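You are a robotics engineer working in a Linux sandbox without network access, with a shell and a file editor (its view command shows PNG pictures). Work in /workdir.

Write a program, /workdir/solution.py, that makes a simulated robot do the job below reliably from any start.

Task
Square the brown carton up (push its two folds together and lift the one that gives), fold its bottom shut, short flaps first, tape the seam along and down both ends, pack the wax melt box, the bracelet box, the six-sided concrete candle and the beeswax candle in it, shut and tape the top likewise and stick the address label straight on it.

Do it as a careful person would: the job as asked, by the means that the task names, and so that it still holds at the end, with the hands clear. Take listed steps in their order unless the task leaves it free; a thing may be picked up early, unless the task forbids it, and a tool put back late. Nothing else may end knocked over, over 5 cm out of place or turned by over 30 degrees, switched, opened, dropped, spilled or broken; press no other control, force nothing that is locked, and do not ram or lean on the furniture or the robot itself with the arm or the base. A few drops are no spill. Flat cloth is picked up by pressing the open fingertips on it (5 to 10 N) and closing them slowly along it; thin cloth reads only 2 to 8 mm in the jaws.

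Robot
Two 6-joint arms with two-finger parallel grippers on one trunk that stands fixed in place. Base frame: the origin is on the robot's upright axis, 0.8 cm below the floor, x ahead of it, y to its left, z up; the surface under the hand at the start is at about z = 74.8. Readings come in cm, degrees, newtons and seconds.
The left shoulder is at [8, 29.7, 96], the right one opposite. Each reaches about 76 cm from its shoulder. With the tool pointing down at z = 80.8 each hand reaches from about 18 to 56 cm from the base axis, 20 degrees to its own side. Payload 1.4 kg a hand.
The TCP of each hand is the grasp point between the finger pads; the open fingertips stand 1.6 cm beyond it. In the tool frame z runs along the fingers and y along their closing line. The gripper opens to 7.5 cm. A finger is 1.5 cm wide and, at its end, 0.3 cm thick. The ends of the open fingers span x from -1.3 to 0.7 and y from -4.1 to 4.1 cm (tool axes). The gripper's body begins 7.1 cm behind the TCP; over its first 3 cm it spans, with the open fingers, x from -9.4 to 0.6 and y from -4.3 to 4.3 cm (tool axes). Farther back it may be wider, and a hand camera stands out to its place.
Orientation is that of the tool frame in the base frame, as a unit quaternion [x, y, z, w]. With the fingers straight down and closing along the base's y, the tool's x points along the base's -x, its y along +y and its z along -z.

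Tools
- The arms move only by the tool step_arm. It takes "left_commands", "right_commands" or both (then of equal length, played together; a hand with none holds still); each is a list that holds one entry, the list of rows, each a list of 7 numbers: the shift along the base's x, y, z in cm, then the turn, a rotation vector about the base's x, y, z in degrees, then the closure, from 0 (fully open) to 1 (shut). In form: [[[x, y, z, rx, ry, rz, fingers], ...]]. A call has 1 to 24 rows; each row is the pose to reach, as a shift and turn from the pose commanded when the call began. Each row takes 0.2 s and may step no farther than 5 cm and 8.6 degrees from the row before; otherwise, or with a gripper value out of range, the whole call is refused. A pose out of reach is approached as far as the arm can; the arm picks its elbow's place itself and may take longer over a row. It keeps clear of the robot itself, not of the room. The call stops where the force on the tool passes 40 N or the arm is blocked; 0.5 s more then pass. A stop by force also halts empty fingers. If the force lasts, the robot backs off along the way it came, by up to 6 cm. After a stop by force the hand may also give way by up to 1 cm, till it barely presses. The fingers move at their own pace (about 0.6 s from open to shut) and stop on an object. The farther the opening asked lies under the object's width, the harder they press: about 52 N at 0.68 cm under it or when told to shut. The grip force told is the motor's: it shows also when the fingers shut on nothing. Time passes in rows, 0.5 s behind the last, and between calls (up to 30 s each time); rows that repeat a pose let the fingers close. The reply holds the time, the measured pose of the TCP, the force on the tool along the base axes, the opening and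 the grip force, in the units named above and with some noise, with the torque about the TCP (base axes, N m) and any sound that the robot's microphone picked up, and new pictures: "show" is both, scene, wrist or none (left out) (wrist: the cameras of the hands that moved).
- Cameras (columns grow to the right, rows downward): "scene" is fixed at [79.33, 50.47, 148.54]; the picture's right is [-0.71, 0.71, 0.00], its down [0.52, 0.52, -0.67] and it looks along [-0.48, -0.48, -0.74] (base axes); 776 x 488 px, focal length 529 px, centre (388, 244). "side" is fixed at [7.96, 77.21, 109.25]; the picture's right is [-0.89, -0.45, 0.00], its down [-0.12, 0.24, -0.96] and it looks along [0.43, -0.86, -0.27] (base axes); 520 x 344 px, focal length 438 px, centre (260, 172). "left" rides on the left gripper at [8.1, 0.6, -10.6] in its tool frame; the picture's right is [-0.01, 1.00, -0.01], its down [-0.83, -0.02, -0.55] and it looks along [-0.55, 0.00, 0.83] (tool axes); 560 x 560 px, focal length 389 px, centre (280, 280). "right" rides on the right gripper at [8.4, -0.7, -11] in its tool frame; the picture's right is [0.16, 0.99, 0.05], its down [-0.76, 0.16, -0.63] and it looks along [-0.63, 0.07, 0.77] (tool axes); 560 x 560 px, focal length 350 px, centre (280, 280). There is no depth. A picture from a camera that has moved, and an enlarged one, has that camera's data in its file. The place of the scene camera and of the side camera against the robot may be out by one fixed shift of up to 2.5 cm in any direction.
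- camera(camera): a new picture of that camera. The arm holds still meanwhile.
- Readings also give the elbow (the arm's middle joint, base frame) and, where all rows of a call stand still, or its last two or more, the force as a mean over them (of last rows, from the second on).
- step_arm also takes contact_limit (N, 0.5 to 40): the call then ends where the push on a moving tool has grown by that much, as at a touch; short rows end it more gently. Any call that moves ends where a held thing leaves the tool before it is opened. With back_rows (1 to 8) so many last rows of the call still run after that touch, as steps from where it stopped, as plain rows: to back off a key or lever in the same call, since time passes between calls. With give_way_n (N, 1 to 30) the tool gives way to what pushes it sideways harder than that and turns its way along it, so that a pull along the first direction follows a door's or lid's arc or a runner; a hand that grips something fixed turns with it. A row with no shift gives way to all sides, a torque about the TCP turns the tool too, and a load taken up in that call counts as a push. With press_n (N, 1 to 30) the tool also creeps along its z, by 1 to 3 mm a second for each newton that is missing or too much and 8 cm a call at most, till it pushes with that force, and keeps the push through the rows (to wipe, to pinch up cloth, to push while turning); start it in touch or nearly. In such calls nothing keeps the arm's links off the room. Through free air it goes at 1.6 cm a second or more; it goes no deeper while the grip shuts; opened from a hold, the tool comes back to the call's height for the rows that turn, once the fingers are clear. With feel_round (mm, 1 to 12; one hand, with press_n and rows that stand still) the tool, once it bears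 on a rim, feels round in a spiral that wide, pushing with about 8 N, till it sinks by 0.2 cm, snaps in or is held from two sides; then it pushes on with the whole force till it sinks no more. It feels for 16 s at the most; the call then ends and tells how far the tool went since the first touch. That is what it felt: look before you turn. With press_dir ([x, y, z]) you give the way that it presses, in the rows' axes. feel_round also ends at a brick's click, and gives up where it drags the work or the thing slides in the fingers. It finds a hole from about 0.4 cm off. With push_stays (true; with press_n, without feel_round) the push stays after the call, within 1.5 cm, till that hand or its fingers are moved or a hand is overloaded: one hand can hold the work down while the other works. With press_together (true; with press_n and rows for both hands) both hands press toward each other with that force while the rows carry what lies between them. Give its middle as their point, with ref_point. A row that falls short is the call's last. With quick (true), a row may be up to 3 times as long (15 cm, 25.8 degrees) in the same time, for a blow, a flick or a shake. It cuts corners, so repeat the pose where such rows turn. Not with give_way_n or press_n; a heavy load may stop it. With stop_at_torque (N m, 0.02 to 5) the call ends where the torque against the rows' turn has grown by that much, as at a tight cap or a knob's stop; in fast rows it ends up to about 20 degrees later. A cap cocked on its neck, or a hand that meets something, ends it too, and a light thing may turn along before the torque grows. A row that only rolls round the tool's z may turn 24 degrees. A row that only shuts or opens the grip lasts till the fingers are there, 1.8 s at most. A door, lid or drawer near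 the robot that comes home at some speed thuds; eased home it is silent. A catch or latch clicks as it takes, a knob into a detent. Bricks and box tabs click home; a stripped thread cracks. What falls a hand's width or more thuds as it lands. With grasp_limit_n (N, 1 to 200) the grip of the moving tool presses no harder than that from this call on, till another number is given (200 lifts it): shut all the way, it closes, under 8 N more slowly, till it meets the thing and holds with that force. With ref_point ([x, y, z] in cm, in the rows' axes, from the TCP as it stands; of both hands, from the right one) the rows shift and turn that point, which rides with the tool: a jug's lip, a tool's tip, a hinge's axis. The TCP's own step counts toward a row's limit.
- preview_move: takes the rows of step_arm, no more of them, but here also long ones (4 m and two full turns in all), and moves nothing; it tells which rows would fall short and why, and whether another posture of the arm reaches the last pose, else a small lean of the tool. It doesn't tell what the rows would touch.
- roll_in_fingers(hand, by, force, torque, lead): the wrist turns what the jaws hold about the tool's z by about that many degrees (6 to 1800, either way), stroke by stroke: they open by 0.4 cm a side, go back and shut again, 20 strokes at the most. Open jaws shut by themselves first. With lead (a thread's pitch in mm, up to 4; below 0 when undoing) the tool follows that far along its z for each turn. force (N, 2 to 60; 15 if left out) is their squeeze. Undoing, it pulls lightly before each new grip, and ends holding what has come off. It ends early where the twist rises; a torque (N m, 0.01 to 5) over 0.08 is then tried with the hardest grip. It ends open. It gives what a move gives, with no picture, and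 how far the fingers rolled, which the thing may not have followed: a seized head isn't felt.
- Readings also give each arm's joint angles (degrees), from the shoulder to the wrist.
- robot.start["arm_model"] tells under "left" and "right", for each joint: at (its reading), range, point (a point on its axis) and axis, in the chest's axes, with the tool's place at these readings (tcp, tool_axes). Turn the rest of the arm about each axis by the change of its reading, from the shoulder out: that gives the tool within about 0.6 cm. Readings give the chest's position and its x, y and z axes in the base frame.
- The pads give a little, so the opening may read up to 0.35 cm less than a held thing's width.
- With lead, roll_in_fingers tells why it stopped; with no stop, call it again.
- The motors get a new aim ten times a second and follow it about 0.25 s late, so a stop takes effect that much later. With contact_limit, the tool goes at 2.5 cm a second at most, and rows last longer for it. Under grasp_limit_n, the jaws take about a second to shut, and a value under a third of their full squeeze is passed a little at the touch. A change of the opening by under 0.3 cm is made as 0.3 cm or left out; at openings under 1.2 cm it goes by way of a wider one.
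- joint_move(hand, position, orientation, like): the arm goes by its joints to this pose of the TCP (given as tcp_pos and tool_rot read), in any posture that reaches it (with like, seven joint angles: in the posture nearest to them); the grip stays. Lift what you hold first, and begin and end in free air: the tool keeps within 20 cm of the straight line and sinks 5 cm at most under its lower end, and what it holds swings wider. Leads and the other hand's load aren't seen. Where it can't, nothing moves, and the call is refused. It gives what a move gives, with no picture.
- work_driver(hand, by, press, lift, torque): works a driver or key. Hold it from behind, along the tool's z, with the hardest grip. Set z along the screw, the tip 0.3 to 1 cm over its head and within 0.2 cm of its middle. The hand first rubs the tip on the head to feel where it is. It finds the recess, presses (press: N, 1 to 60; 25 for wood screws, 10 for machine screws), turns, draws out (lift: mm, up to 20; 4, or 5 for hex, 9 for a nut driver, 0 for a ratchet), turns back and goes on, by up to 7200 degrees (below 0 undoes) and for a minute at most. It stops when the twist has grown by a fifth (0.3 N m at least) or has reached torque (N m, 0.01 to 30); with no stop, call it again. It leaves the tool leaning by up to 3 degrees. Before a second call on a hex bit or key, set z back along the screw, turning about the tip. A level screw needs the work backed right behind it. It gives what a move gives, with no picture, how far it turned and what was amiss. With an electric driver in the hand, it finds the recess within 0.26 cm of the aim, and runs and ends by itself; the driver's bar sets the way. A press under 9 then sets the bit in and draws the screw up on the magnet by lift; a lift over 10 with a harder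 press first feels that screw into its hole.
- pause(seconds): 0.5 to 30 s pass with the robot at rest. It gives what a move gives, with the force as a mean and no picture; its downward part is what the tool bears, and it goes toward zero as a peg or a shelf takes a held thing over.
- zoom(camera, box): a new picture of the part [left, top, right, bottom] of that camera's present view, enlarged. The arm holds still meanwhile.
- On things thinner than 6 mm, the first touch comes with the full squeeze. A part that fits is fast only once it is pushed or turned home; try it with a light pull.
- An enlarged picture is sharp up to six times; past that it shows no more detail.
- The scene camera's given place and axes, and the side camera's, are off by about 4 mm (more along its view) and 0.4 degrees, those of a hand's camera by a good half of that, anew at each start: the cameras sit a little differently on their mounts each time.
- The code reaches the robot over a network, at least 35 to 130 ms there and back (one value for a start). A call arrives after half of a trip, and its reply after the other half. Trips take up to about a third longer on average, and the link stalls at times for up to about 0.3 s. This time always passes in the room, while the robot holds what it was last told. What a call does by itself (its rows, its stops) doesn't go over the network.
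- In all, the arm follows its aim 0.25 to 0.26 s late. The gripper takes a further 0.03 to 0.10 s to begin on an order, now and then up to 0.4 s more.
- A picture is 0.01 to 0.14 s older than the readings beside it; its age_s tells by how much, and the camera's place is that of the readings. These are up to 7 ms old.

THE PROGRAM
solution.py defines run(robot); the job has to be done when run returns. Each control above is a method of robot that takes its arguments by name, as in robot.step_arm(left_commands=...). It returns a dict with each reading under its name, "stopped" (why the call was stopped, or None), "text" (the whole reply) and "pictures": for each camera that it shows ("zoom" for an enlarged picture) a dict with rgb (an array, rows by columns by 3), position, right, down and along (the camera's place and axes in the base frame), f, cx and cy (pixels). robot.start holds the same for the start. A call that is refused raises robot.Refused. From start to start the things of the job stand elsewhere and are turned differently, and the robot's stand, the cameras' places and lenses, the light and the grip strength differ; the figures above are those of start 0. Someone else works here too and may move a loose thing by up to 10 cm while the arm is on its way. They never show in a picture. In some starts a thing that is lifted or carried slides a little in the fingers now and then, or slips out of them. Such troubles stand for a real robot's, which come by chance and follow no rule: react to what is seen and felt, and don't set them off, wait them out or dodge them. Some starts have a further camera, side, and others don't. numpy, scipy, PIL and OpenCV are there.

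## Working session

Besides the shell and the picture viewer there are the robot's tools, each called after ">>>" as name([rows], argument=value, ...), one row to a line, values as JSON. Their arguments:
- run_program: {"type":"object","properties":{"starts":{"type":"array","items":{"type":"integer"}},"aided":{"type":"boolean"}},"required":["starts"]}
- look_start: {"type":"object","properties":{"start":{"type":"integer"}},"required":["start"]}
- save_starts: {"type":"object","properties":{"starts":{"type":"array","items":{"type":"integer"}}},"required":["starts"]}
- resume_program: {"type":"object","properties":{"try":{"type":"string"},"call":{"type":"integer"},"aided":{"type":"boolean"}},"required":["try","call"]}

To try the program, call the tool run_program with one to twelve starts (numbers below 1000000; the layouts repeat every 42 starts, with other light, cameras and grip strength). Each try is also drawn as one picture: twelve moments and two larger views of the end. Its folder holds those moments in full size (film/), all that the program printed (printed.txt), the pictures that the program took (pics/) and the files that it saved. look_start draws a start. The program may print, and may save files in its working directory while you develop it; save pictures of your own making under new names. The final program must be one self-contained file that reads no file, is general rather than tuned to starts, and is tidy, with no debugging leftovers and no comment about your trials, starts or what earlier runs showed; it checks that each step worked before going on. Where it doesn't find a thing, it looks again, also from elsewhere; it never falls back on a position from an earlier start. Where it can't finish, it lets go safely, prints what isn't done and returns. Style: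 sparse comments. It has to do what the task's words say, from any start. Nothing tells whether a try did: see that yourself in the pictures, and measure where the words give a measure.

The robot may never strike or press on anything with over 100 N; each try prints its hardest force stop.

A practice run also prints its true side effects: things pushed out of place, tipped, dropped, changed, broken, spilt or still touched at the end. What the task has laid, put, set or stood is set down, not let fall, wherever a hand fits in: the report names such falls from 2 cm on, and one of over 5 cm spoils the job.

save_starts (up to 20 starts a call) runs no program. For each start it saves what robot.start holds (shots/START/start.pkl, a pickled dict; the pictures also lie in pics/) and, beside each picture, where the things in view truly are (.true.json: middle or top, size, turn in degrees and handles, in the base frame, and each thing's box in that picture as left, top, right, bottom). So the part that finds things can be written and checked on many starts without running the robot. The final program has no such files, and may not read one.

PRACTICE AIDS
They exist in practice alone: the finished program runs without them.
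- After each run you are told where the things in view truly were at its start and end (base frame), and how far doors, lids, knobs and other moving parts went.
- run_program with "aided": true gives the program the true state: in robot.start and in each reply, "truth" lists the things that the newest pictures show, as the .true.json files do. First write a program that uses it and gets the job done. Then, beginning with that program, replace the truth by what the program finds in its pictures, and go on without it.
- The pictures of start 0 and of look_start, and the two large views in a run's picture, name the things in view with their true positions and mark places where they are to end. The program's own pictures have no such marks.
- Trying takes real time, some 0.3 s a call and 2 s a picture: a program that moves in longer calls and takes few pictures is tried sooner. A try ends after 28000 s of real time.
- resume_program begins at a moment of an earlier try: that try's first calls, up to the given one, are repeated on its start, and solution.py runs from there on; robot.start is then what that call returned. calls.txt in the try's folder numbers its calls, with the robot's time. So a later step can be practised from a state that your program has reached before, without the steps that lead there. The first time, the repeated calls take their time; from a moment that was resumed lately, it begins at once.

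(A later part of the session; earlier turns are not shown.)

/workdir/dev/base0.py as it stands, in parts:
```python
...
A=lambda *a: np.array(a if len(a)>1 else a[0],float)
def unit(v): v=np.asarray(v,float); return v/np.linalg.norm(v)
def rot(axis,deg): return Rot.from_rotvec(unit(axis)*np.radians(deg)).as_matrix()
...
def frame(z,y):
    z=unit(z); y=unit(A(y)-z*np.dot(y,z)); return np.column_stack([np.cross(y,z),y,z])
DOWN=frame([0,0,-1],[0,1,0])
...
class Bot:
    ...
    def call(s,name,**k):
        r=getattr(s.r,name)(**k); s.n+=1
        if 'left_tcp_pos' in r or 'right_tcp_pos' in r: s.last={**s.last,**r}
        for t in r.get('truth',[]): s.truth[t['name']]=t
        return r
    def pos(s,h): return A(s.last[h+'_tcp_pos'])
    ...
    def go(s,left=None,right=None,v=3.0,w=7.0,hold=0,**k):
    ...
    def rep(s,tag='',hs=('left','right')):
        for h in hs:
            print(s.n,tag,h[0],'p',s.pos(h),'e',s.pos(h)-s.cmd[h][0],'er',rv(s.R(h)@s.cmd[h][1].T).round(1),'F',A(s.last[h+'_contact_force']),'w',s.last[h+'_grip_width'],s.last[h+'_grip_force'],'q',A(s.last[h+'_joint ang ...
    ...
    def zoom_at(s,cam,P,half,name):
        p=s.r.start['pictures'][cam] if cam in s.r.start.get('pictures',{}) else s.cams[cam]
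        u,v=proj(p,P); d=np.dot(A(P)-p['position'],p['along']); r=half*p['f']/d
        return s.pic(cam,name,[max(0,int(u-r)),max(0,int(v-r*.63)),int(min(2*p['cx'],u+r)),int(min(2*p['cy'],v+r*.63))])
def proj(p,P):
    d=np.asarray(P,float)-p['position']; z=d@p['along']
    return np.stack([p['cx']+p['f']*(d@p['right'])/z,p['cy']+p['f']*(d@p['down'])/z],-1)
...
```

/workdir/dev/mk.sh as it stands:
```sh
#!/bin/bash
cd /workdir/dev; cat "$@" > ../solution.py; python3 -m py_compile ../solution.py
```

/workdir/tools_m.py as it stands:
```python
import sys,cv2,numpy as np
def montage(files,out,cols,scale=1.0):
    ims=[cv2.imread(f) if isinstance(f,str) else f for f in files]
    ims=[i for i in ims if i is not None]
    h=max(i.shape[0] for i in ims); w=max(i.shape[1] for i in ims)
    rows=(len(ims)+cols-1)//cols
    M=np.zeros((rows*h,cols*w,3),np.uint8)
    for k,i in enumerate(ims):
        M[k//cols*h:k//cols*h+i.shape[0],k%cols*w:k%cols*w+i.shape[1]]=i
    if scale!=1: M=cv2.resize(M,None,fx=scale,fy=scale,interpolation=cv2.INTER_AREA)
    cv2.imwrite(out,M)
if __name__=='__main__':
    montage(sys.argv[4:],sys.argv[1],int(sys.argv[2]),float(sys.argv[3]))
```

View /workdir/view/a.png

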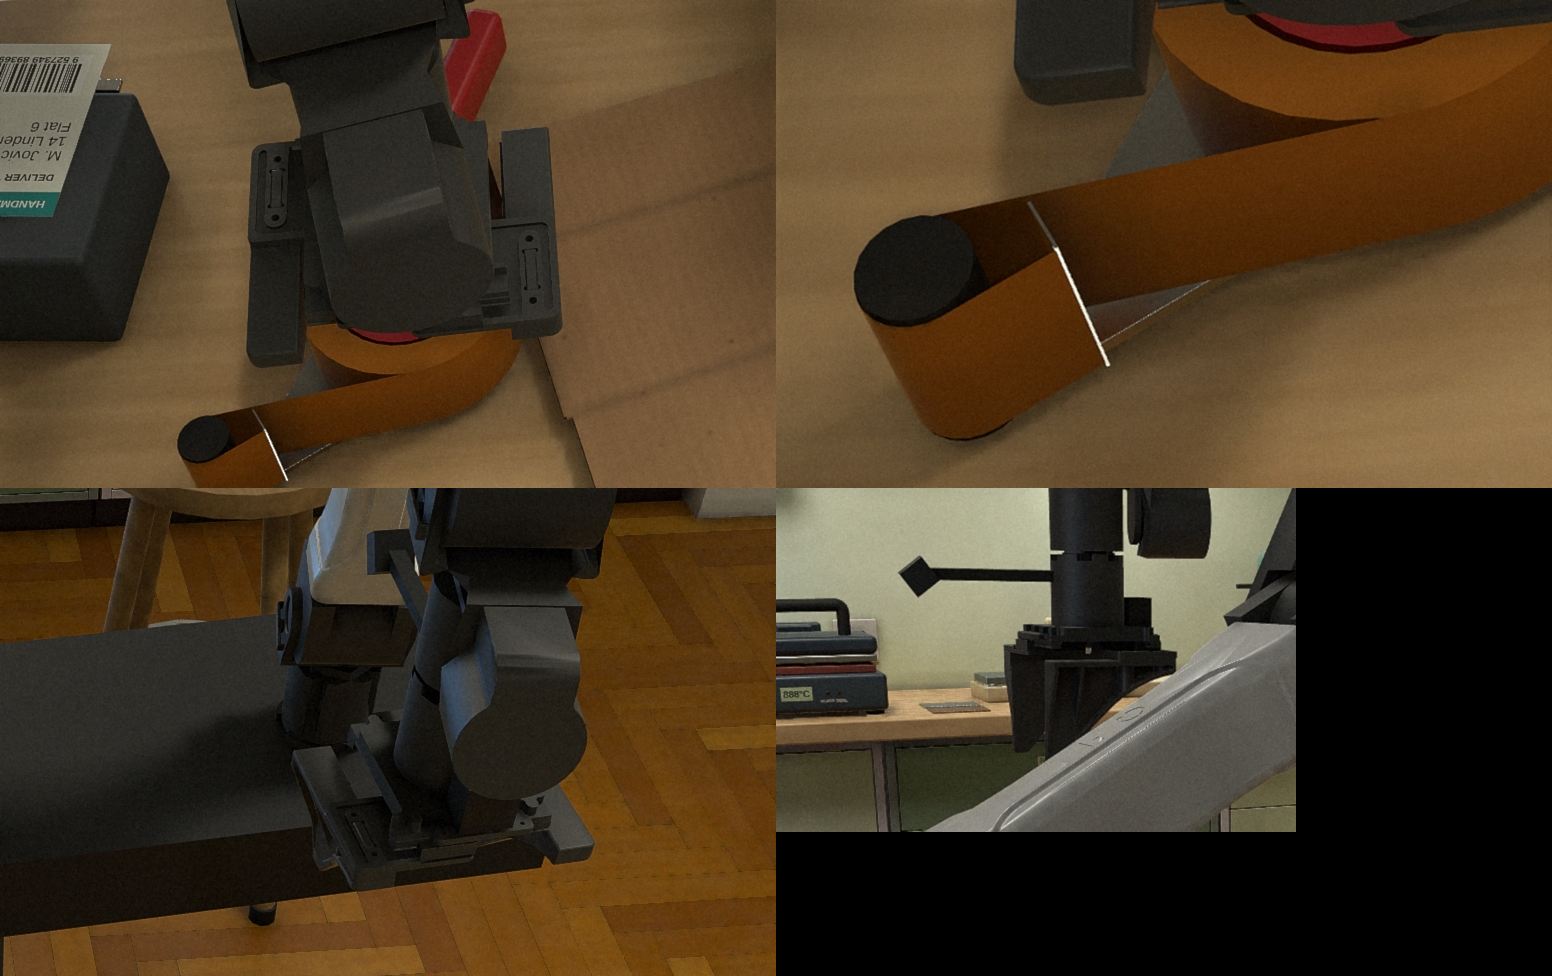

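View /workdir/view/b.png

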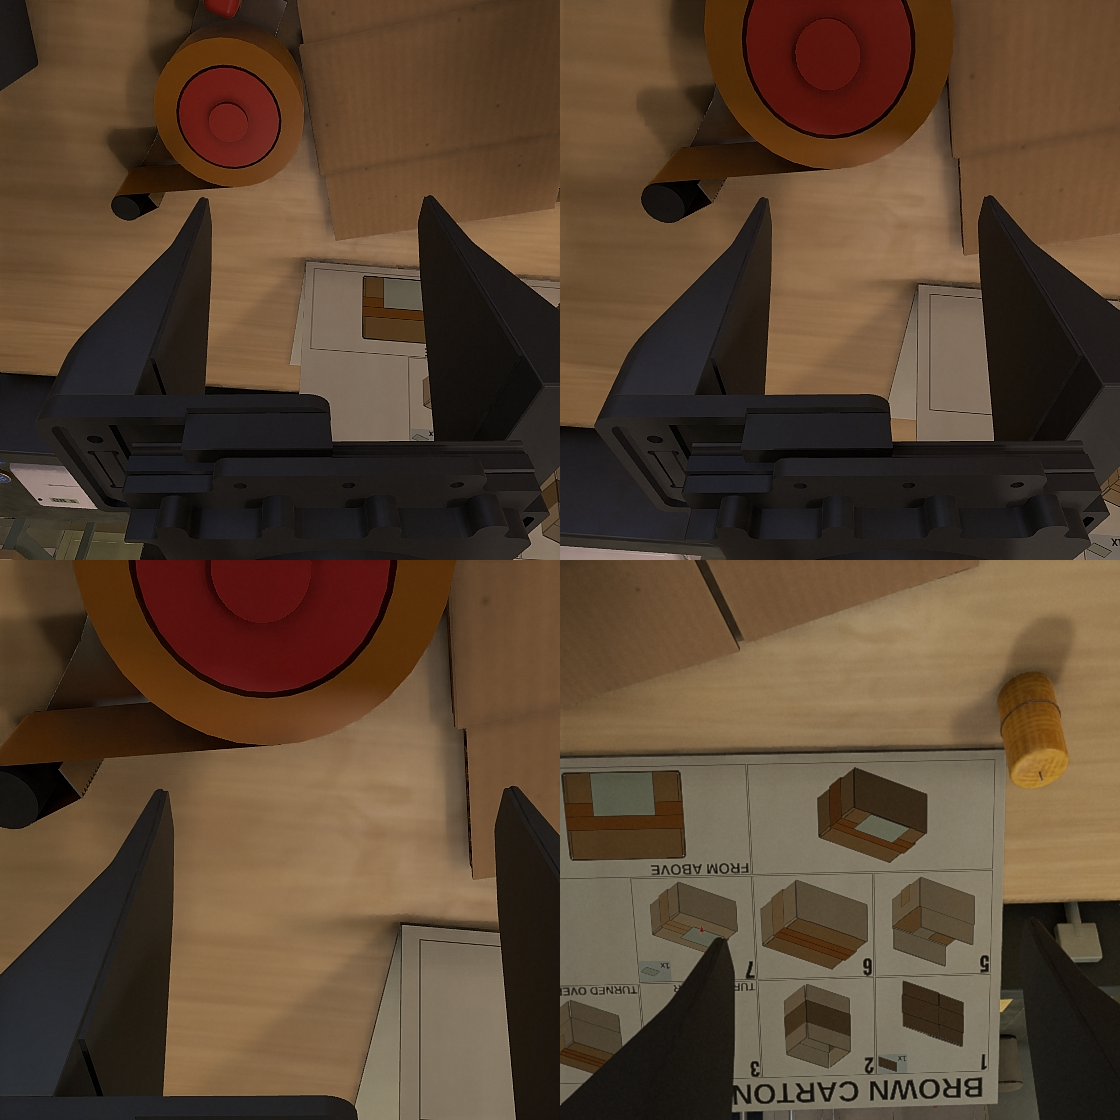

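View /workdir/runs/004_start11/film.png

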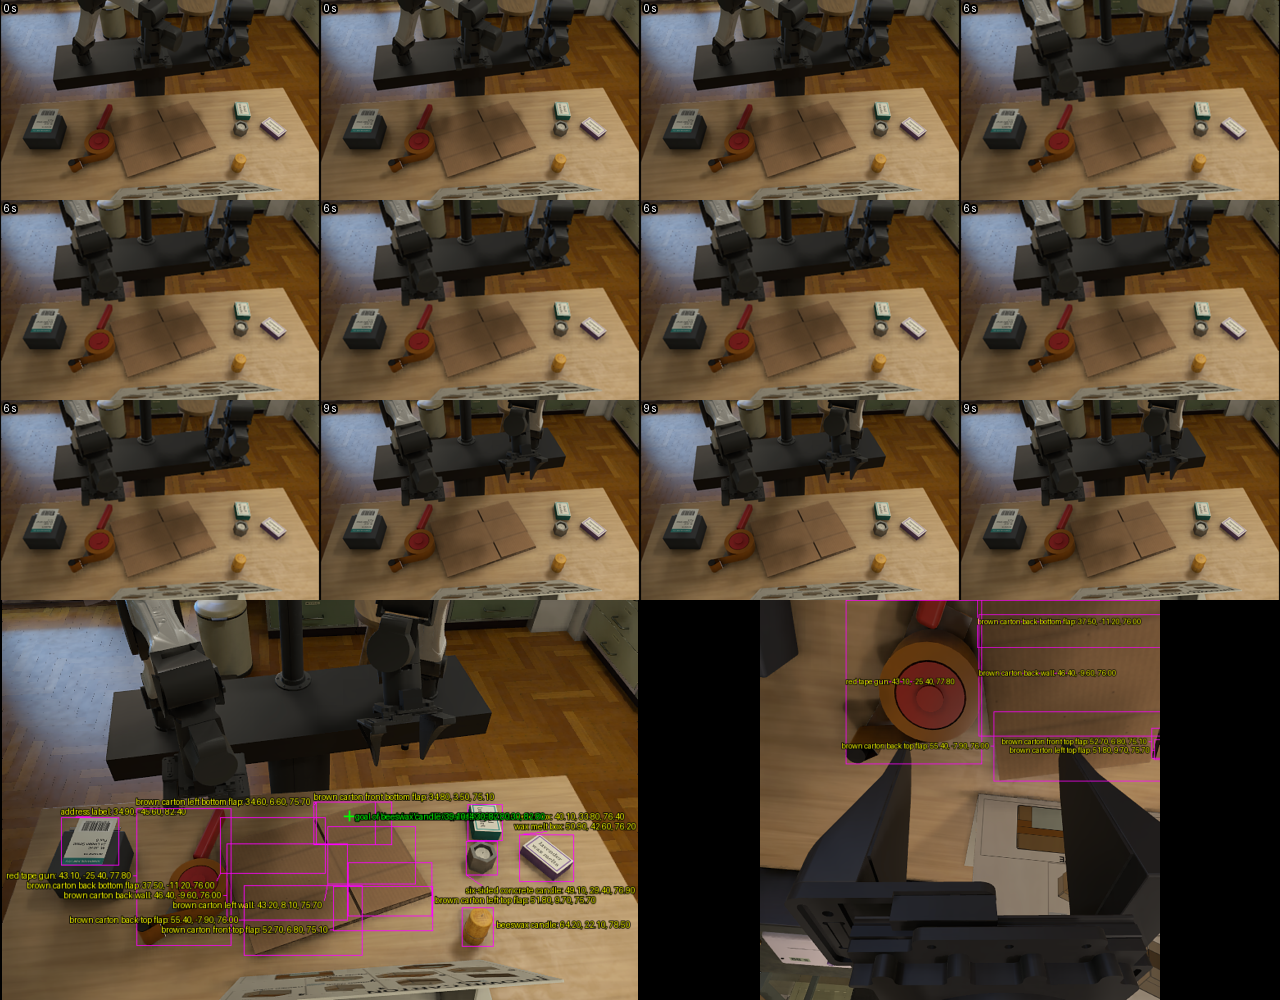

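```bash
cd /workdir; python3 - <<'E'
import pickle,numpy as np
from scipy.spatial.transform import Rotation as Rot
np.set_printoptions(precision=3,suppress=True,linewidth=200)
for s in (0,1,2,3):
  d=pickle.load(open(f'shots/{s}/start.pkl','rb'))
  for h in('left','right'):
    m=d['arm_model'][h]
    at=np.array(m['at']);P=np.array(m['point']);Ax=np.array(m['axis']);tcp=np.array(m['tcp']);T=np.array(m['tool_axes']).T
    goal=np.array([0,0,0,90,0,90,0.])
    for i in (0,1,3,4,5,6):
        R=Rot.from_rotvec(Ax[i]/np.linalg.norm(Ax[i])*np.radians(goal[i]-at[i])).as_matrix()
        P[i+1:]=(P[i+1:]-P[i])@R.T+P[i];Ax[i+1:]=Ax[i+1:]@R.T;tcp=R@(tcp-P[i])+P[i];T=R@T
    if s==0: print(h);print(np.hstack([P,Ax]));print(T)
    print(s,h,tcp,P[3],P[4],P[6])
for s in range(20):
  d=pickle.load(open(f'shots/{s}/start.pkl','rb'))
  o=[]
  for h in('left','right'):
    p=d['pictures'][h];R=Rot.from_quat(d[h+'_tool_rot']).as_matrix()
    o+=[R.T@(p['position']-d[h+'_tcp_pos']),R.T@p['along'],p['f']]
  print(s,*o, d['pictures']['side']['position'])
E
```

```text
left
[[ 6.    30.    -4.09   0.     0.    -1.   ]
 [ 7.997 30.     0.    -0.     1.     0.   ]
 [ 7.997 30.     0.     0.     0.     0.   ]
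 [ 8.001 29.998 26.405 -0.     1.     0.   ]
 [32.501 29.995 32.396 -0.     1.    -0.   ]
 [39.904 29.995 36.349  0.    -0.     1.   ]
 [43.431 29.999 32.396 -1.    -0.     0.   ]]
[[-0. -0.  1.]
 [ 0.  1.  0.]
 [-1.  0. -0.]]
0 left [56.529 29.999 27.999] [ 8.001 29.998 26.405] [32.501 29.995 32.396] [43.431 29.999 32.396]
right
[[  6.    -30.     -4.09    0.      0.      1.   ]
 [  8.002 -29.998   0.     -0.      1.      0.   ]
 [  8.002 -29.998   0.      0.      0.      0.   ]
 [  7.998 -29.996  26.399  -0.      1.     -0.   ]
 [ 32.501 -29.996  32.403  -0.      1.     -0.   ]
 [ 39.908 -29.998  36.349  -0.      0.     -1.   ]
 [ 43.432 -29.996  32.398   1.      0.     -0.   ]]
[[-0. -0.  1.]
 [-0.  1.  0.]
 [-1. -0. -0.]]
0 right [ 56.537 -29.996  28.003] [  7.998 -29.996  26.399] [ 32.501 -29.996  32.403] [ 43.432 -29.996  32.398]
1 left [56.529 30.005 28.01 ] [ 8.001 29.999 26.397] [32.497 30.    32.399] [43.427 30.005 32.406]
1 right [ 56.533 -30.005  27.992] [  8.001 -29.993  26.399] [ 32.502 -30.     32.398] [ 43.432 -30.002  32.391]
2 left [56.524 30.001 27.996] [ 7.998 29.994 26.402] [32.499 29.998 32.396] [43.429 30.    32.402]
2 right [ 56.523 -29.997  27.996] [  8.002 -29.997  26.399] [ 32.499 -29.995  32.395] [ 43.429 -30.003  32.396]
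3 left [56.535 30.001 28.006] [ 8.004 29.997 26.399] [32.497 29.994 32.407] [43.427 30.001 32.404]
3 right [ 56.521 -29.997  28.003] [  8.007 -29.998  26.399] [ 32.496 -30.     32.396] [ 43.417 -29.997  32.399]
0 [  8.121   0.551 -10.663] [-0.552 -0.001  0.834] 389.2 [  8.381  -0.776 -10.982] [-0.629  0.069  0.774] 350.2 [  7.96  77.21 109.25]
1 [  8.021   0.21  -10.993] [-0.569 -0.015  0.822] 423.5 [  8.558  -0.877 -11.172] [-0.671  0.013  0.741] 364.2 [  5.99 -88.09 119.36]
2 [  7.685   1.152 -10.868] [-0.612 -0.007  0.791] 425.4 [  8.358  -0.713 -10.987] [-0.673  0.006  0.74 ] 417.9 [  2.93 -88.37 110.64]
3 [  8.063   1.039 -10.924] [-0.547 -0.032  0.837] 422.4 [  8.168  -0.406 -10.897] [-0.634  0.124  0.763] 426.1 [  -1.28 -121.85  119.2 ]
4 [  8.353   1.276 -10.789] [-0.659 -0.096  0.746] 370.9 [  8.627  -0.98  -10.829] [-0.61   0.099  0.786] 348.3 [  0.81 -79.44 113.73]
5 [  7.918   1.213 -11.098] [-0.536 -0.08   0.841] 394.3 [  8.515  -1.187 -10.963] [-0.646  0.044  0.763] 414.0 [ 10.39 -89.85 113.43]
6 [  8.383   0.403 -10.662] [-0.611 -0.096  0.786] 357.3 [  8.393  -0.33  -10.611] [-0.656  0.04   0.754] 387.7 [ 17.12 101.26 116.57]
7 [  7.958   0.898 -10.677] [-0.569 -0.115  0.815] 371.2 [  8.443  -0.476 -10.653] [-0.64   0.043  0.767] 405.0 [ -4.77 -97.13 120.3 ]
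8 [  8.505   0.362 -10.897] [-0.648 -0.128  0.751] 357.9 [  8.587  -0.804 -10.967] [-0.63  -0.004  0.777] 412.0 [  8.86  84.92 109.75]
9 [  8.466   0.764 -10.758] [-0.65  -0.04   0.759] 396.2 [  8.24   -0.979 -10.92 ] [-0.601  0.095  0.793] 367.8 [  6.26 -90.76 107.37]
10 [  8.368   1.404 -11.103] [-0.601 -0.039  0.798] 414.8 [  8.027  -0.443 -11.045] [-0.629  0.098  0.771] 403.7 [ -1.08  87.44 117.92]
11 [  8.282   0.166 -11.256] [-0.612 -0.089  0.786] 357.6 [  7.879  -1.037 -11.001] [-0.672 -0.003  0.74 ] 421.8 [ -2.86 -85.25 111.43]
12 [  7.924   0.849 -11.075] [-0.548 -0.04   0.836] 396.6 [  8.027  -0.887 -10.642] [-0.631 -0.003  0.776] 350.4 [ 36.59  96.96 109.76]
13 [  8.244   0.666 -10.848] [-0.542 -0.034  0.84 ] 354.0 [  8.571  -0.265 -10.691] [-0.644  0.04   0.764] 404.8 [ 18.9  -88.26 127.98]
14 [  8.408   0.777 -10.97 ] [-0.595 -0.037  0.803] 365.4 [  7.864  -0.928 -10.757] [-0.598  0.107  0.795] 362.0 [ 22.47  80.96 129.62]
15 [  8.427   0.42  -10.677] [-0.585  0.009  0.811] 364.7 [  7.872  -0.869 -10.935] [-0.658  0.019  0.753] 388.2 [  29.14 -118.78  136.44]
16 [  8.547   0.359 -11.22 ] [-0.6   0.01  0.8 ] 392.3 [  8.328  -0.541 -10.59 ] [-0.622  0.08   0.779] 391.4 [  11.61 -119.99  124.5 ]
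17 [  8.659   0.566 -11.153] [-0.598  0.012  0.801] 384.4 [  8.559  -1.074 -10.772] [-0.61   0.08   0.788] 379.3 [  16.41 -121.88  135.87]
18 [  8.564   0.476 -11.237] [-0.552 -0.065  0.831] 381.6 [  8.473  -0.57  -10.646] [-0.624  0.126  0.771] 365.4 [ 25.49  89.42 111.14]
19 [  7.769   0.993 -10.976] [-0.616 -0.014  0.787] 400.9 [  8.125  -0.392 -10.854] [-0.639  0.069  0.766] 379.7 [   3.8  -137.46  115.95]
```

```bash
cd /workdir/dev && cat >> base0.py <<'E'
QLO=A(-145,-85,5,-85,5,-115); QHI=A(170,115,172,85,175,115)
def ik(h,p,R):
    sg=1 if h=='left' else -1
    x,y,z=R.T
    W=A(p)-4.4*x-16.63*z-A(6,30*sg,96)
    hd=np.arctan2(W[1],W[0]); e=A(np.cos(hd),np.sin(hd),0); n=A(-e[1],e[0],0)
    phi=np.arctan2(z@e,z[2]); 
    if phi<-np.pi/4: phi+=2*np.pi
    d=np.sin(phi)*e+np.cos(phi)*Z; up=np.cross(d,n)
    q5=90+sg*np.degrees(np.arcsin(np.clip(z@n,-1,1)))
    q6=-sg*np.degrees(np.arctan2(y@up,-(x@up)))
    r,hh=W@e-2-7.4*np.sin(phi),W[2]-7.4*np.cos(phi)
    D=np.hypot(r,hh); L1,L2=26.4,np.hypot(24.5,6)
    c=(D*D-L1*L1-L2*L2)/(2*L1*L2)
    over=max(0,D-L1-L2)
    bend=np.arccos(np.clip(c,-1,1))
    q2=np.degrees(np.arctan2(r,hh)-np.arctan2(L2*np.sin(bend),L1+L2*np.cos(bend)))
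    q3=np.degrees(bend+np.arctan2(6,24.5))
    q=A(-sg*np.degrees(hd),q2,q3,np.degrees(phi)-q2-q3,q5,q6)
    m=min(np.min(q-QLO),np.min(QHI-q),np.degrees(bend)-15-10*over)
    return q,m
E
cat > /tmp/t.py <<'E'
exec(open('/workdir/dev/base0.py').read())
for s in range(3):
  d=pickle.load(open(f'/workdir/shots/{s}/start.pkl','rb'))
  for h in('left','right'):
    print(ik(h,d[h+'_tcp_pos'],Rot.from_quat(d[h+'_tool_rot']).as_matrix()),d[h+'_joint angles'])
print(ik('left',[44.67,10.03,104.99],rot(Y,-34.3)@DOWN))
# reach map: max radial distance for tilt (outward) vs z
for z in (75,80,85,90,95,100,105,110):
  o=[]
  for t in (-30,-15,0,15,30,45,60,75,90):
    rs=[r for r in range(0,90) if ik('left',[6+r,30,z],rot(Y,-t)@DOWN)[1]>=0]
    o.append(f'{t}:{rs[0]}-{rs[-1]}' if rs else f'{t}:none')
  print(z,*o)
cam=A(104.1,-12.62,162.67);P=A(50,15,108);c=unit(P-cam)
for nm,R in (('y',frame(np.cross(c,Z),c)),('y2',frame(np.cross(c,Z),-c)),('y3',frame(-np.cross(c,Z),c)),('y4',frame(-np.cross(c,Z),-c)),('x',frame(np.cross(c,np.cross(c,Z)),-np.cross(c,Z))),('x2',frame(np.cross(c,np.cross(c,Z)),np.cross(c,Z))),('z',frame(-c,Y))):
  print(nm,R.T.round(2).tolist(),ik('left',P,R))
E
python3 /tmp/t.py
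```

```text
(array([ 9.46,  4.26, 98.28, 77.07, 89.72,  9.  ]), np.float64(7.931967275499375)) [9.5, 4.3, 0.0, 98.3, 77.1, 89.8, 9.1]
(array([43.52, 15.94, 84.35, 79.4 , 89.5 , 42.95]), np.float64(5.601113816021609)) [43.5, 15.9, 0.0, 84.4, 79.3, 89.5, 42.9]
(array([-52.63,   3.05,  91.38,  85.18,  90.44, -52.06]), np.float64(-0.18217008634833576)) [-52.6, 3.1, 0.0, 91.4, 85.2, 90.5, -52.0]
(array([48.46, 25.85, 74.91, 78.89, 89.53, 48.12]), np.float64(6.108673826213561)) [48.5, 25.8, 0.0, 74.9, 78.9, 89.5, 48.0]
(array([-45.18,   3.54, 100.64,  75.82,  90.49, -44.6 ]), np.float64(9.183430475110939)) [-45.2, 3.6, 0.0, 100.6, 75.8, 90.4, -44.6]
(array([43.64, 16.13, 85.37, 78.16, 90.31, 43.18]), np.float64(6.836192818841823)) [43.6, 16.1, 0.0, 85.5, 78.1, 90.3, 43.2]
(array([ 31.23,  18.64,  69.99,  61.12, 106.99,  26.61]), np.float64(23.884718589083718))
75 -30:0-35 -15:2-42 0:7-48 15:14-55 30:20-61 45:26-67 60:34-71 75:48-74 90:60-74
80 -30:0-33 -15:0-41 0:4-48 15:10-54 30:18-60 45:25-66 60:31-71 75:44-74 90:58-75
85 -30:0-30 -15:0-39 0:0-47 15:1-53 30:8-59 45:20-66 60:30-71 75:36-75 90:55-76
90 -30:0-24 -15:0-35 0:1-44 15:2-51 30:5-58 45:12-65 60:19-70 75:33-75 90:49-77
95 -30:none -15:6-28 0:5-40 15:5-49 30:5-56 45:9-63 60:17-69 75:27-74 90:36-77
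100 -30:none -15:none 0:12-33 15:8-46 30:6-53 45:9-61 60:13-67 75:20-73 90:32-76
105 -30:none -15:none 0:none 15:15-39 30:10-50 45:9-57 60:13-65 75:17-71 90:23-75
110 -30:none -15:none 0:none 15:none 30:15-45 45:9-54 60:13-62 75:15-69 90:20-73
y [[0.6, -0.3, -0.74], [-0.66, 0.34, -0.67], [0.45, 0.89, -0.0]] (array([  40.1 ,   72.89,   13.76,  183.35,  166.95, -138.01]), np.float64(-98.34901335560457))
y2 [[-0.6, 0.3, 0.74], [0.66, -0.34, 0.67], [0.45, 0.89, -0.0]] (array([ 38.57,  81.04,  13.76, 175.2 , 168.47,  41.99]), np.float64(-90.2002546916577))
y3 [[-0.6, 0.3, 0.74], [-0.66, 0.34, -0.67], [-0.45, -0.89, 0.0]] (array([  1.61,  81.67,  13.76, 174.57,  25.43, -41.99]), np.float64(-101.16718108542318))
y4 [[0.6, -0.3, -0.74], [0.66, -0.34, 0.67], [-0.45, -0.89, 0.0]] (array([ -1.35,  74.31,  13.76, 181.93,  28.39, 138.01]), np.float64(-96.93172152783302))
x [[0.66, -0.34, 0.67], [-0.45, -0.89, 0.0], [0.6, -0.3, -0.74]] (array([ 15.17,   0.43, 102.04,  36.16,  82.09, 171.12]), np.float64(-56.11701012013421))
x2 [[-0.66, 0.34, -0.67], [0.45, 0.89, -0.0], [0.6, -0.3, -0.74]] (array([17.16, 17.12, 69.08, 52.24, 83.41, -7.38]), np.float64(32.761469242785566))
z [[0.71, 0.0, -0.7], [0.24, 0.94, 0.24], [0.66, -0.34, 0.67]] (array([  17.44,   32.45,  138.77, -123.61,   82.87,  -12.39]), np.float64(-38.60830021024219))
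```

```bash
cd /workdir; cat > dev/ortho.py <<'E'
exec(open('/workdir/dev/base0.py').read())
import glob,sys
sys.path.insert(0,'/workdir')
from tools_m import montage
def truth(s):
    T={}
    for f in glob.glob(f'/workdir/shots/{s}/pics/*.true.json'):
        for t in json.load(open(f))['things']: T[t['name']]=t
    return T
if __name__=='__main__':
  ims=[]
  for s in range(20):
    d=pickle.load(open(f'/workdir/shots/{s}/start.pkl','rb'));T=truth(s)
    z=T['wax melt box']['foot_top_z'][0]
    k=3.2
    xs=100-np.arange(int(100*k))/k; ys=75-np.arange(int(150*k))/k
    G=np.stack(np.broadcast_arrays(xs[:,None],ys[None],z+1.),-1)
    p=d['pictures']['scene'];uv=proj(p,G).astype(np.float32)
    im=cv2.remap(p['rgb'],uv[...,0],uv[...,1],cv2.INTER_LINEAR)[...,::-1].copy()
    im=np.clip(im*(110/np.median(im[im>0])*0.7),0,255).astype(np.uint8)
    f=lambda x,y:(int((75-y)*k),int((100-x)*k))
    for y in(30,-30): cv2.circle(im,f(6,y),int(48*k),(0,255,0),1);cv2.circle(im,f(6,y),3,(0,255,0),-1)
    cv2.putText(im,str(s),(5,25),0,0.9,(0,255,255),2)
    ims.append(im)
  montage(ims,'/workdir/view/a.png',4)
E
python3 dev/ortho.py
```

```text
(no output)
```

View /workdir/view/a.png

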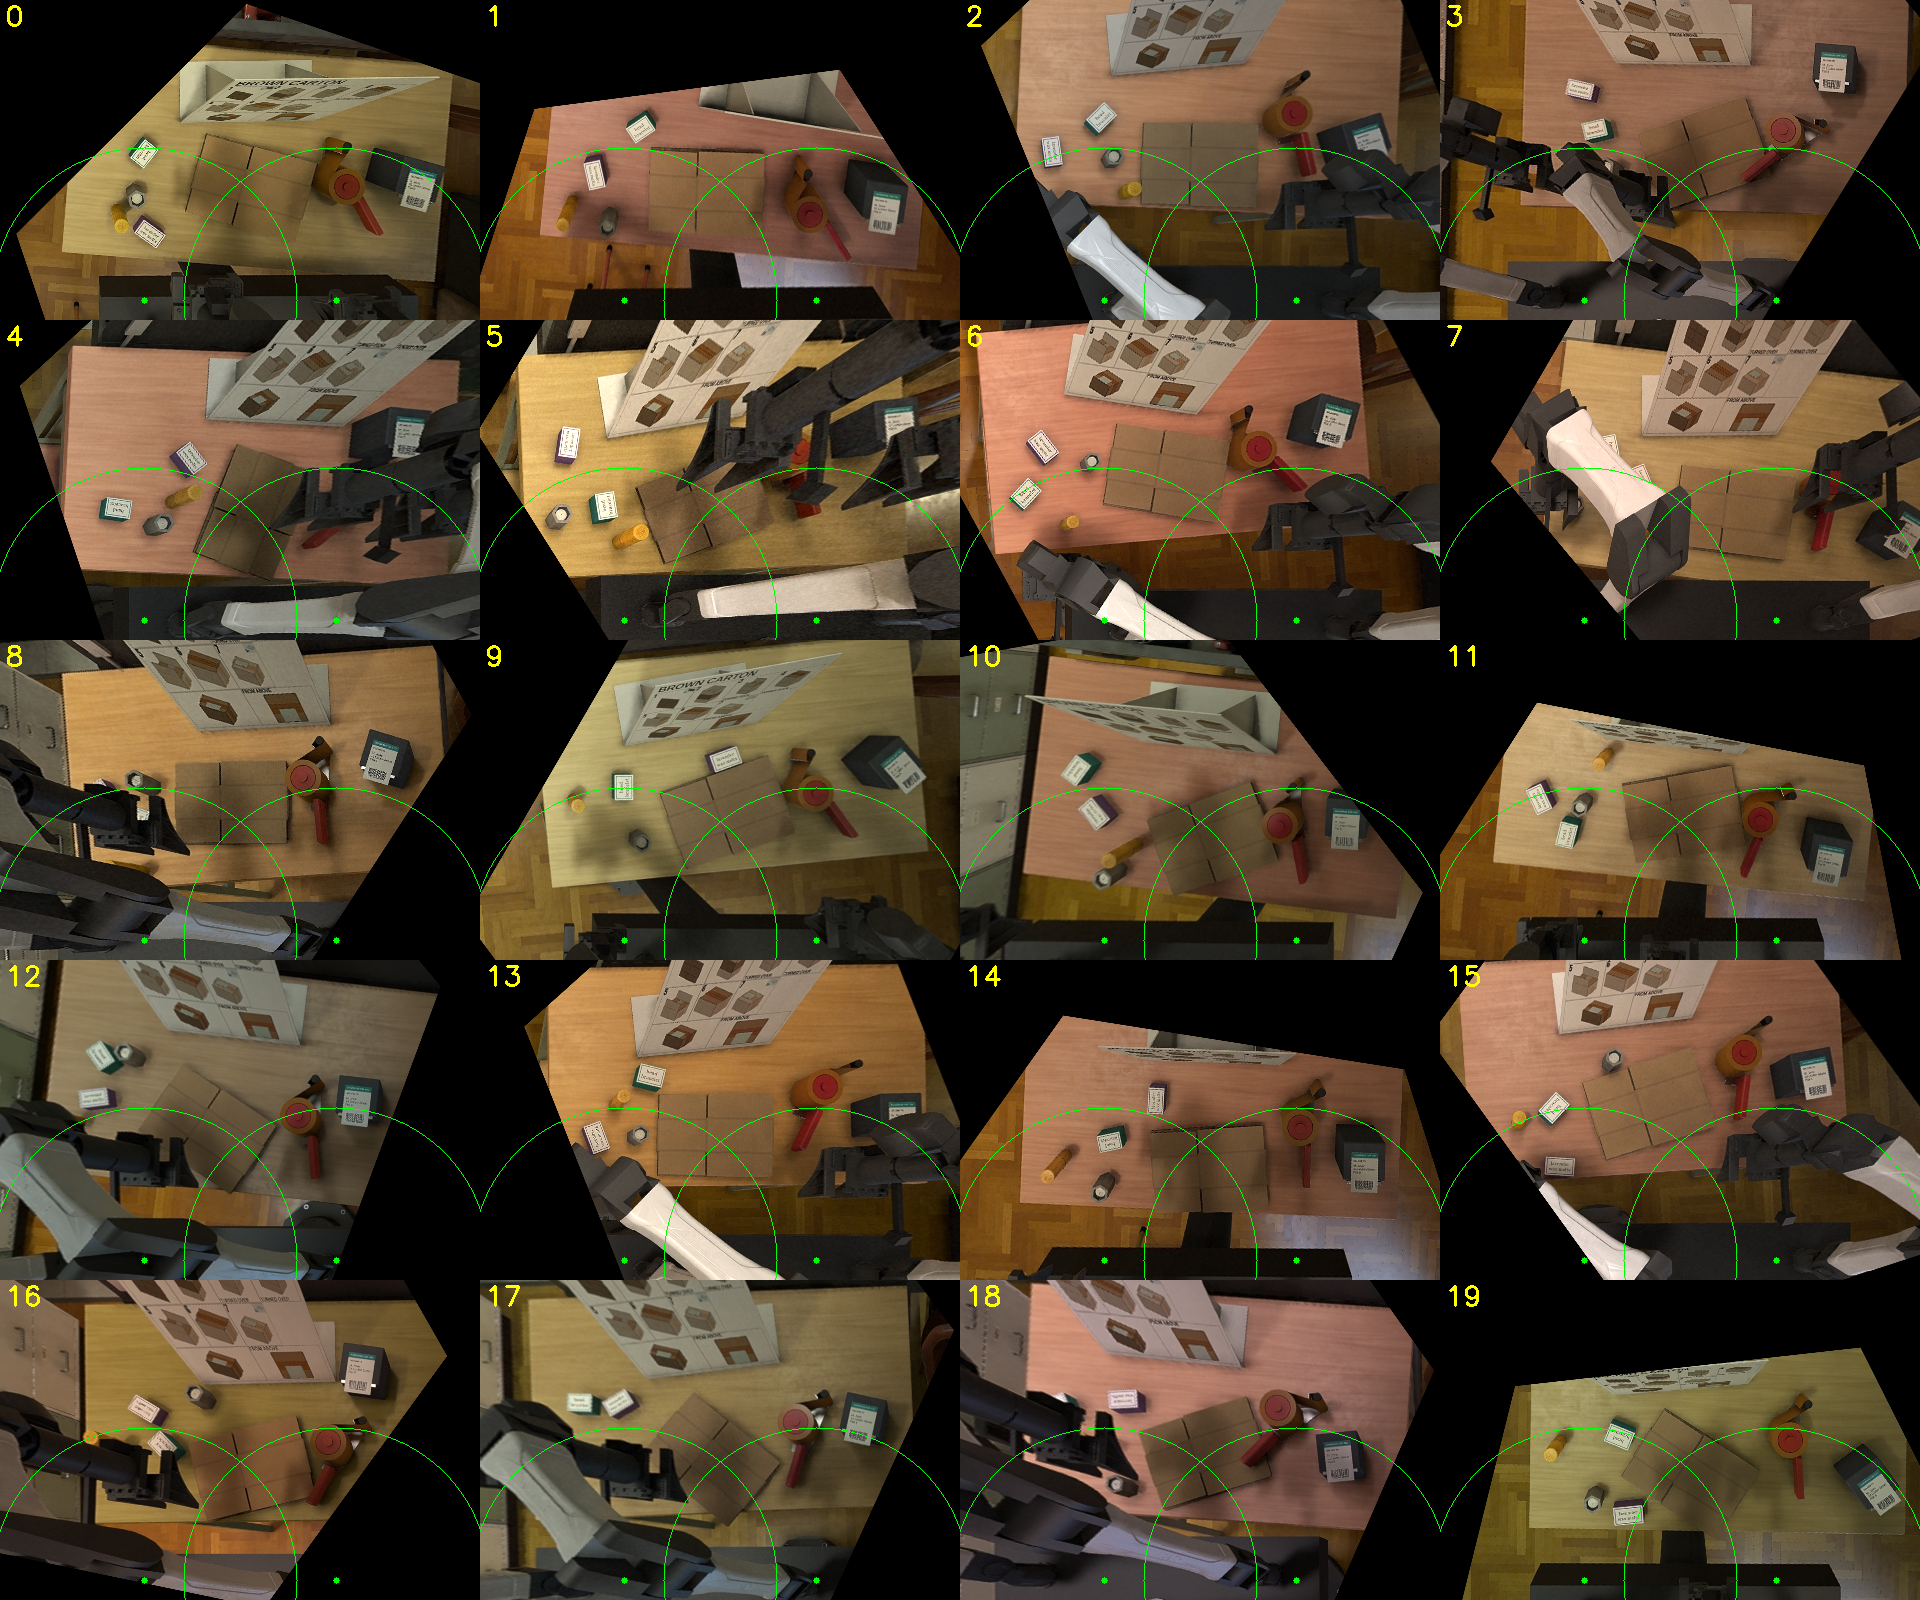

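```bash
cd /workdir/dev && cat >> base0.py <<'E'
def tr(b,tag=''):
    T=b.truth; o=[]
    c=T.get('brown carton')
    if c: o.append(f"C{c['centre']} y{c['yaw']} t{c['tilt']}")
    for n,t in sorted(T.items()):
        if 'now' in t: o.append(''.join(w[0] for w in n.split()[2:])+('k' if 'back' in n else '')+f"={t['now']:.0f}")
    print(b.n,tag,'t=%.1f'%b.last['time_s'],*o)
def snap(b,name,P,half=30,cam='scene'):
    b.truth={}
    p=b.zoom_at(cam,P,half,name); tr(b,name); return p
E
cat > e2.py <<'E'
def run(robot):
    b=Bot(robot)
    T=b.truth; C=T['brown carton']; c=A(C['centre']); zt=C['foot_top_z'][0]
    u=A(np.cos(np.radians(C['yaw'])),np.sin(np.radians(C['yaw'])),0); a=np.cross(Z,u)
    c[2]=zt
    cam=robot.start['pictures']['side']['position']
    P=A(30,-30,97); d=P-cam; d[2]=0; d=unit(d)
    for i,(yv,g) in enumerate(((np.cross(Z,d),0),(np.cross(Z,d),1),(d,1))):
        R=frame(-Z,yv if yv@Y>-0.2 else -yv); print(ik('right',P,R))
        b.go(right=(P,R,g),hold=4); b.rep(hs=['right'])
        p=b.zoom_at('side',b.pos('right')-b.R('right')@A(3,0,9),22,f'g{i}')
        pickle.dump((p,b.pos('right'),b.R('right')),open(f'g{i}.pkl','wb'))
    t=30
    RL=frame(-Z*np.cos(np.radians(t))+u*np.sin(np.radians(t)),-u); RR=frame(-Z*np.cos(np.radians(t))-u*np.sin(np.radians(t)),-u)
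    tipL=c-u*12; tipR=c+u*27.5
    pl=lambda tip,R: tip-1.6*R[:,2]
    print(ik('left',pl(tipL,RL),RL),ik('right',pl(tipR,RR),RR))
    b.go(left=(pl(tipL,RL)+8*Z,RL,1),right=(pl(tipR,RR)+12*Z,RR,1),hold=2); b.rep()
    b.go(left=(pl(tipL,RL)+2*Z,RL,1),right=(pl(tipR,RR)+2*Z,RR,1),hold=2); b.rep()
    for dz in (1,0.5,0,-0.5):
        b.go(left=(pl(tipL,RL)+dz*Z,RL,1),right=(pl(tipR,RR)+dz*Z,RR,1),hold=2); b.rep()
    print('tips',b.pos('left')+1.6*b.R('left')[:,2]-c,b.pos('right')+1.6*b.R('right')[:,2]-c)
    snap(b,'s0',c+u*7)
    tipL=c-u*10.7
    b.go(left=(pl(tipL,RL),RL,1),right=(pl(c+u*25.3,RR),RR,1),v=.5,hold=2); b.rep()
    snap(b,'s1',c+u*7)
    piv=c+u*10.5
    for k,th in enumerate((8,20,45,70,90,110)):
        r=14.5
        tip=piv+r*(u*np.cos(np.radians(th))+Z*np.sin(np.radians(th)))
        b.go(right=(pl(tip,RR),RR,1),v=1.0,hold=2); b.rep()
        snap(b,f's{k+2}',c+u*7+5*Z)
    b.go(right=(pl(tip,RR)+u*12,RR,1),v=1.0,hold=2); b.rep()
    snap(b,'s8',c+u*7+5*Z)
    b.call('pause',seconds=10)
    snap(b,'s9',c+u*7+5*Z)
E
./mk.sh base0.py e2.py
```

```text
(no output)
```

>>> run_program(starts=[1], aided=true)

```text
start 1: the program ran to its end; ended at 50 s after 31 calls; force stops 0; side effects: none; picture: runs/005_start1/film.png
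truly, at the start (base frame, cm): brown carton middle [39.3, 11.7, 73.7], turned -92.0 degrees; wax melt box middle [46.1, 38.5, 74.8], turned -168.0 degrees; brown carton inside top [34.6, 11.9, 81.4], turned -92.0 degrees; bracelet box middle [60.2, 24.2, 75.0], turned -57.0 degrees; six-sided concrete candle middle [31.4, 34.4, 75.5], turned -82.0 degrees; beeswax candle middle [35.9, 46.3, 77.1], turned -26.0 degrees; address label middle [39.1, -45.5, 81.0], turned -99.0 degrees; brown carton back bottom flap middle [29.5, -2.9, 74.6], turned to 0.0 degrees (shut 90.0, open 0.0); brown carton right bottom flap middle [29.8, -6.0, 74.0], turned to -0.0 degrees (shut 90.0, open 0.0); brown carton back wall middle [38.6, -3.3, 74.6], turned to 178.0 degrees (shut 90.0, open 0.0); brown carton front bottom flap middle [30.2, 12.0, 73.7], turned to 0.0 degrees (shut 90.0, open 0.0); brown carton left bottom flap middle [30.7, 15.0, 74.3], turned to 0.0 degrees (shut 90.0, open 0.0); brown carton left wall middle [39.4, 14.7, 74.3], turned to 2.0 degrees (shut 90.0, open 0.0); brown carton back top flap middle [47.8, -3.7, 74.6], turned to 0.0 degrees (shut 90.0, open 0.0); brown carton right top flap middle [47.2, -6.7, 74.0], turned to -0.0 degrees (shut 90.0, open 0.0); brown carton front top flap middle [48.4, 11.3, 73.7], turned to 0.0 degrees (shut 90.0, open 0.0)
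truly, at the end (base frame, cm): brown carton middle [39.3, 12.1, 73.7], turned -92.0 degrees; wax melt box middle [46.1, 38.5, 74.8], turned -168.0 degrees; brown carton inside top [34.6, 12.3, 81.4], turned -92.0 degrees; bracelet box middle [60.2, 24.2, 75.0], turned -57.0 degrees; six-sided concrete candle middle [31.4, 34.4, 75.5], turned -82.0 degrees; beeswax candle middle [35.9, 46.3, 77.1], turned -26.0 degrees; address label middle [39.1, -45.5, 81.0], turned -99.0 degrees; brown carton left wall middle [39.5, 15.1, 74.3], turned to 2.0 degrees (shut 90.0, open 0.0); brown carton left bottom flap middle [30.7, 15.5, 74.3], turned to 0.0 degrees (shut 90.0, open 0.0); brown carton left top flap middle [48.2, 14.8, 74.3], turned to 0.0 degrees (shut 90.0, open 0.0); brown carton back wall middle [38.7, -2.8, 74.6], turned to 178.0 degrees (shut 90.0, open 0.0); brown carton front bottom flap middle [30.2, 12.5, 73.7], turned to 0.0 degrees (shut 90.0, open 0.0); brown carton front top flap middle [48.5, 11.8, 73.7], turned to 0.0 degrees (shut 90.0, open 0.0); brown carton right bottom flap middle [29.9, -5.5, 74.0], turned to -0.0 degrees (shut 90.0, open 0.0); brown carton right top flap middle [47.4, -6.2, 74.0], turned to -0.0 degrees (shut 90.0, open 0.0); brown carton back bottom flap middle [29.6, -2.5, 74.6], turned to 0.0 degrees (shut 90.0, open 0.0)
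truly, parts that move: brown carton back bottom flap turns from 90 (shut) to 0 (open) degrees: 0 at the start, 0 to 0 on the way, 0 at the end; brown carton right bottom flap turns from 90 (shut) to 0 (open) degrees: -0 at the start, -0 to -0 on the way, -0 at the end; brown carton back wall turns from 90 (shut) to 0 (open) degrees: 178 at the start, 178 to 178 on the way, 178 at the end; brown carton front bottom flap turns from 90 (shut) to 0 (open) degrees: 0 at the start, 0 to 0 on the way, 0 at the end; brown carton left bottom flap turns from 90 (shut) to 0 (open) degrees: 0 at the start, 0 to 0 on the way, 0 at the end; brown carton left wall turns from 90 (shut) to 0 (open) degrees: 2 at the start, 2 to 2 on the way, 2 at the end; brown carton back top flap turns from 90 (shut) to 0 (open) degrees: 0 at the start, 0 to 0 on the way, 0 at the end; brown carton right top flap turns from 90 (shut) to 0 (open) degrees: -0 at the start, -0 to -0 on the way, -0 at the end
27 -14.05  76.75] e [-0.13 -0.11 -0.15] er [ 0.2 -0.2  0.4] F [ 1.7 -1.1 -4. ] w 0.0 44.7 q [ 12.  39. 111.  23.  61.  15.]
17 s2 t=24.2 C[39.3, 12.1, 73.7] y-92.0 t0 bbfk=0 btfk=0 bwk=178 lbf=0 ltf=0 lw=2 rbf=-0 rtf=-0
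18  l p [39.53 24.2  75.16] e [-0.17  1.01  0.27] er [ 1.9  0.4 -0.5] F [ 4.1 11.9 13.5] w 0.0 42.9 q [ -3.  45. 102.  36.  62.  -6.]
18  r p [ 38.26 -13.25  79.53] e [-0.17 -0.04 -0.31] er [ 0.3 -0.2  0.4] F [-0.2 -1.  -2.6] w 0.0 44.6 q [ 13.  35. 109.  27.  61.  16.]
19 s3 t=26.2 C[39.3, 12.1, 73.7] y-92.0 t0 bbfk=0 btfk=0 bwk=178 lbf=0 ltf=0 lw=2 rbf=-0 rtf=-0
20  l p [39.53 24.2  75.16] e [-0.17  1.01  0.27] er [ 1.9  0.4 -0.5] F [ 4.1 12.6 12.7] w 0.0 43.0 q [ -3.  45. 102.  36.  62.  -6.]
20  r p [38.59 -9.89 85.01] e [ 0.04 -0.05 -0.13] er [0.4 0.  0.5] F [ 1.8 -0.6 -4.8] w 0.0 44.6 q [ 18.  30. 103.  36.  61.  22.]
21 s4 t=28.7 C[39.3, 12.1, 73.7] y-92.0 t0 btfk=0 bwk=178 fbf=0 ftf=0 lbf=0 ltf=0 lw=2 rbf=-0 rtf=-0
22  l p [39.53 24.2  75.16] e [-0.17  1.01  0.27] er [ 1.9  0.4 -0.5] F [ 4.1 11.8 13. ] w 0.0 43.0 q [ -3.  45. 102.  36.  62.  -6.]
22  r p [38.88 -4.47 88.72] e [0.15 0.08 0.21] er [ 0.6 -0.4  0.5] F [-6.1 -2.9 -1. ] w 0.0 44.2 q [25. 30. 94. 41. 63. 30.]
23 s5 t=31.3 C[39.3, 12.1, 73.7] y-92.0 t0 bbfk=0 btfk=0 bwk=178 fbf=0 ftf=0 lbf=0 ltf=0 lw=2 rtf=-0
24  l p [39.53 24.2  75.16] e [-0.17  1.01  0.27] er [ 1.9  0.4 -0.5] F [ 4.  11.3 13. ] w 0.0 42.6 q [ -3.  45. 102.  36.  62.  -6.]
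24  r p [38.86  0.58 89.57] e [-0.05  0.17  0.18] er [ 0.6 -0.5  0.6] F [-0.3 -0.7  0.9] w 0.0 44.7 q [31. 33. 87. 42. 65. 36.]
25 s6 t=33.6 C[39.3, 12.1, 73.7] y-92.0 t0 bbfk=0 btfk=0 bwk=178 fbf=0 ftf=0 lbf=0 ltf=0 lw=2 rbf=-0
26  l p [39.53 24.2  75.16] e [-0.17  1.01  0.27] er [ 1.9  0.4 -0.5] F [ 4.1 12.  14.1] w 0.0 42.7 q [ -3.  45. 103.  36.  62.  -6.]
26  r p [38.85  5.28 88.55] e [-0.23 -0.08  0.04] er [0.4 0.3 0.5] F [-6.9 -5.  -0.2] w 0.0 44.7 q [36. 40. 79. 42. 66. 41.]
27 s7 t=36.0 C[39.3, 12.1, 73.7] y-92.0 t0 bbfk=0 btfk=0 bwk=178 fbf=0 ftf=0 lbf=0 ltf=0 lw=2 rbf=-0
28  l p [39.53 24.2  75.15] e [-0.17  1.01  0.26] er [ 1.9  0.4 -0.5] F [ 4.4 10.9 14. ] w 0.0 42.9 q [ -3.  45. 103.  36.  62.  -6.]
28  r p [38.81 -6.59 88.31] e [ 0.15  0.04 -0.2 ] er [-0.5 -0.3 -0.3] F [ 6.2  3.8 -0.5] w 0.0 44.7 q [22. 28. 97. 41. 64. 28.]
29 s8 t=39.5 C[39.3, 12.1, 73.7] y-92.0 t0 bbfk=0 bwk=178 fbf=0 ftf=0 lbf=0 ltf=0 lw=2 rbf=-0 rtf=-0
31 s9 t=50.3 C[39.3, 12.1, 73.7] y-92.0 t0 bbfk=0 bwk=178 fbf=0 ftf=0 lbf=0 ltf=0 lw=2 rbf=-0 rtf=-0
```

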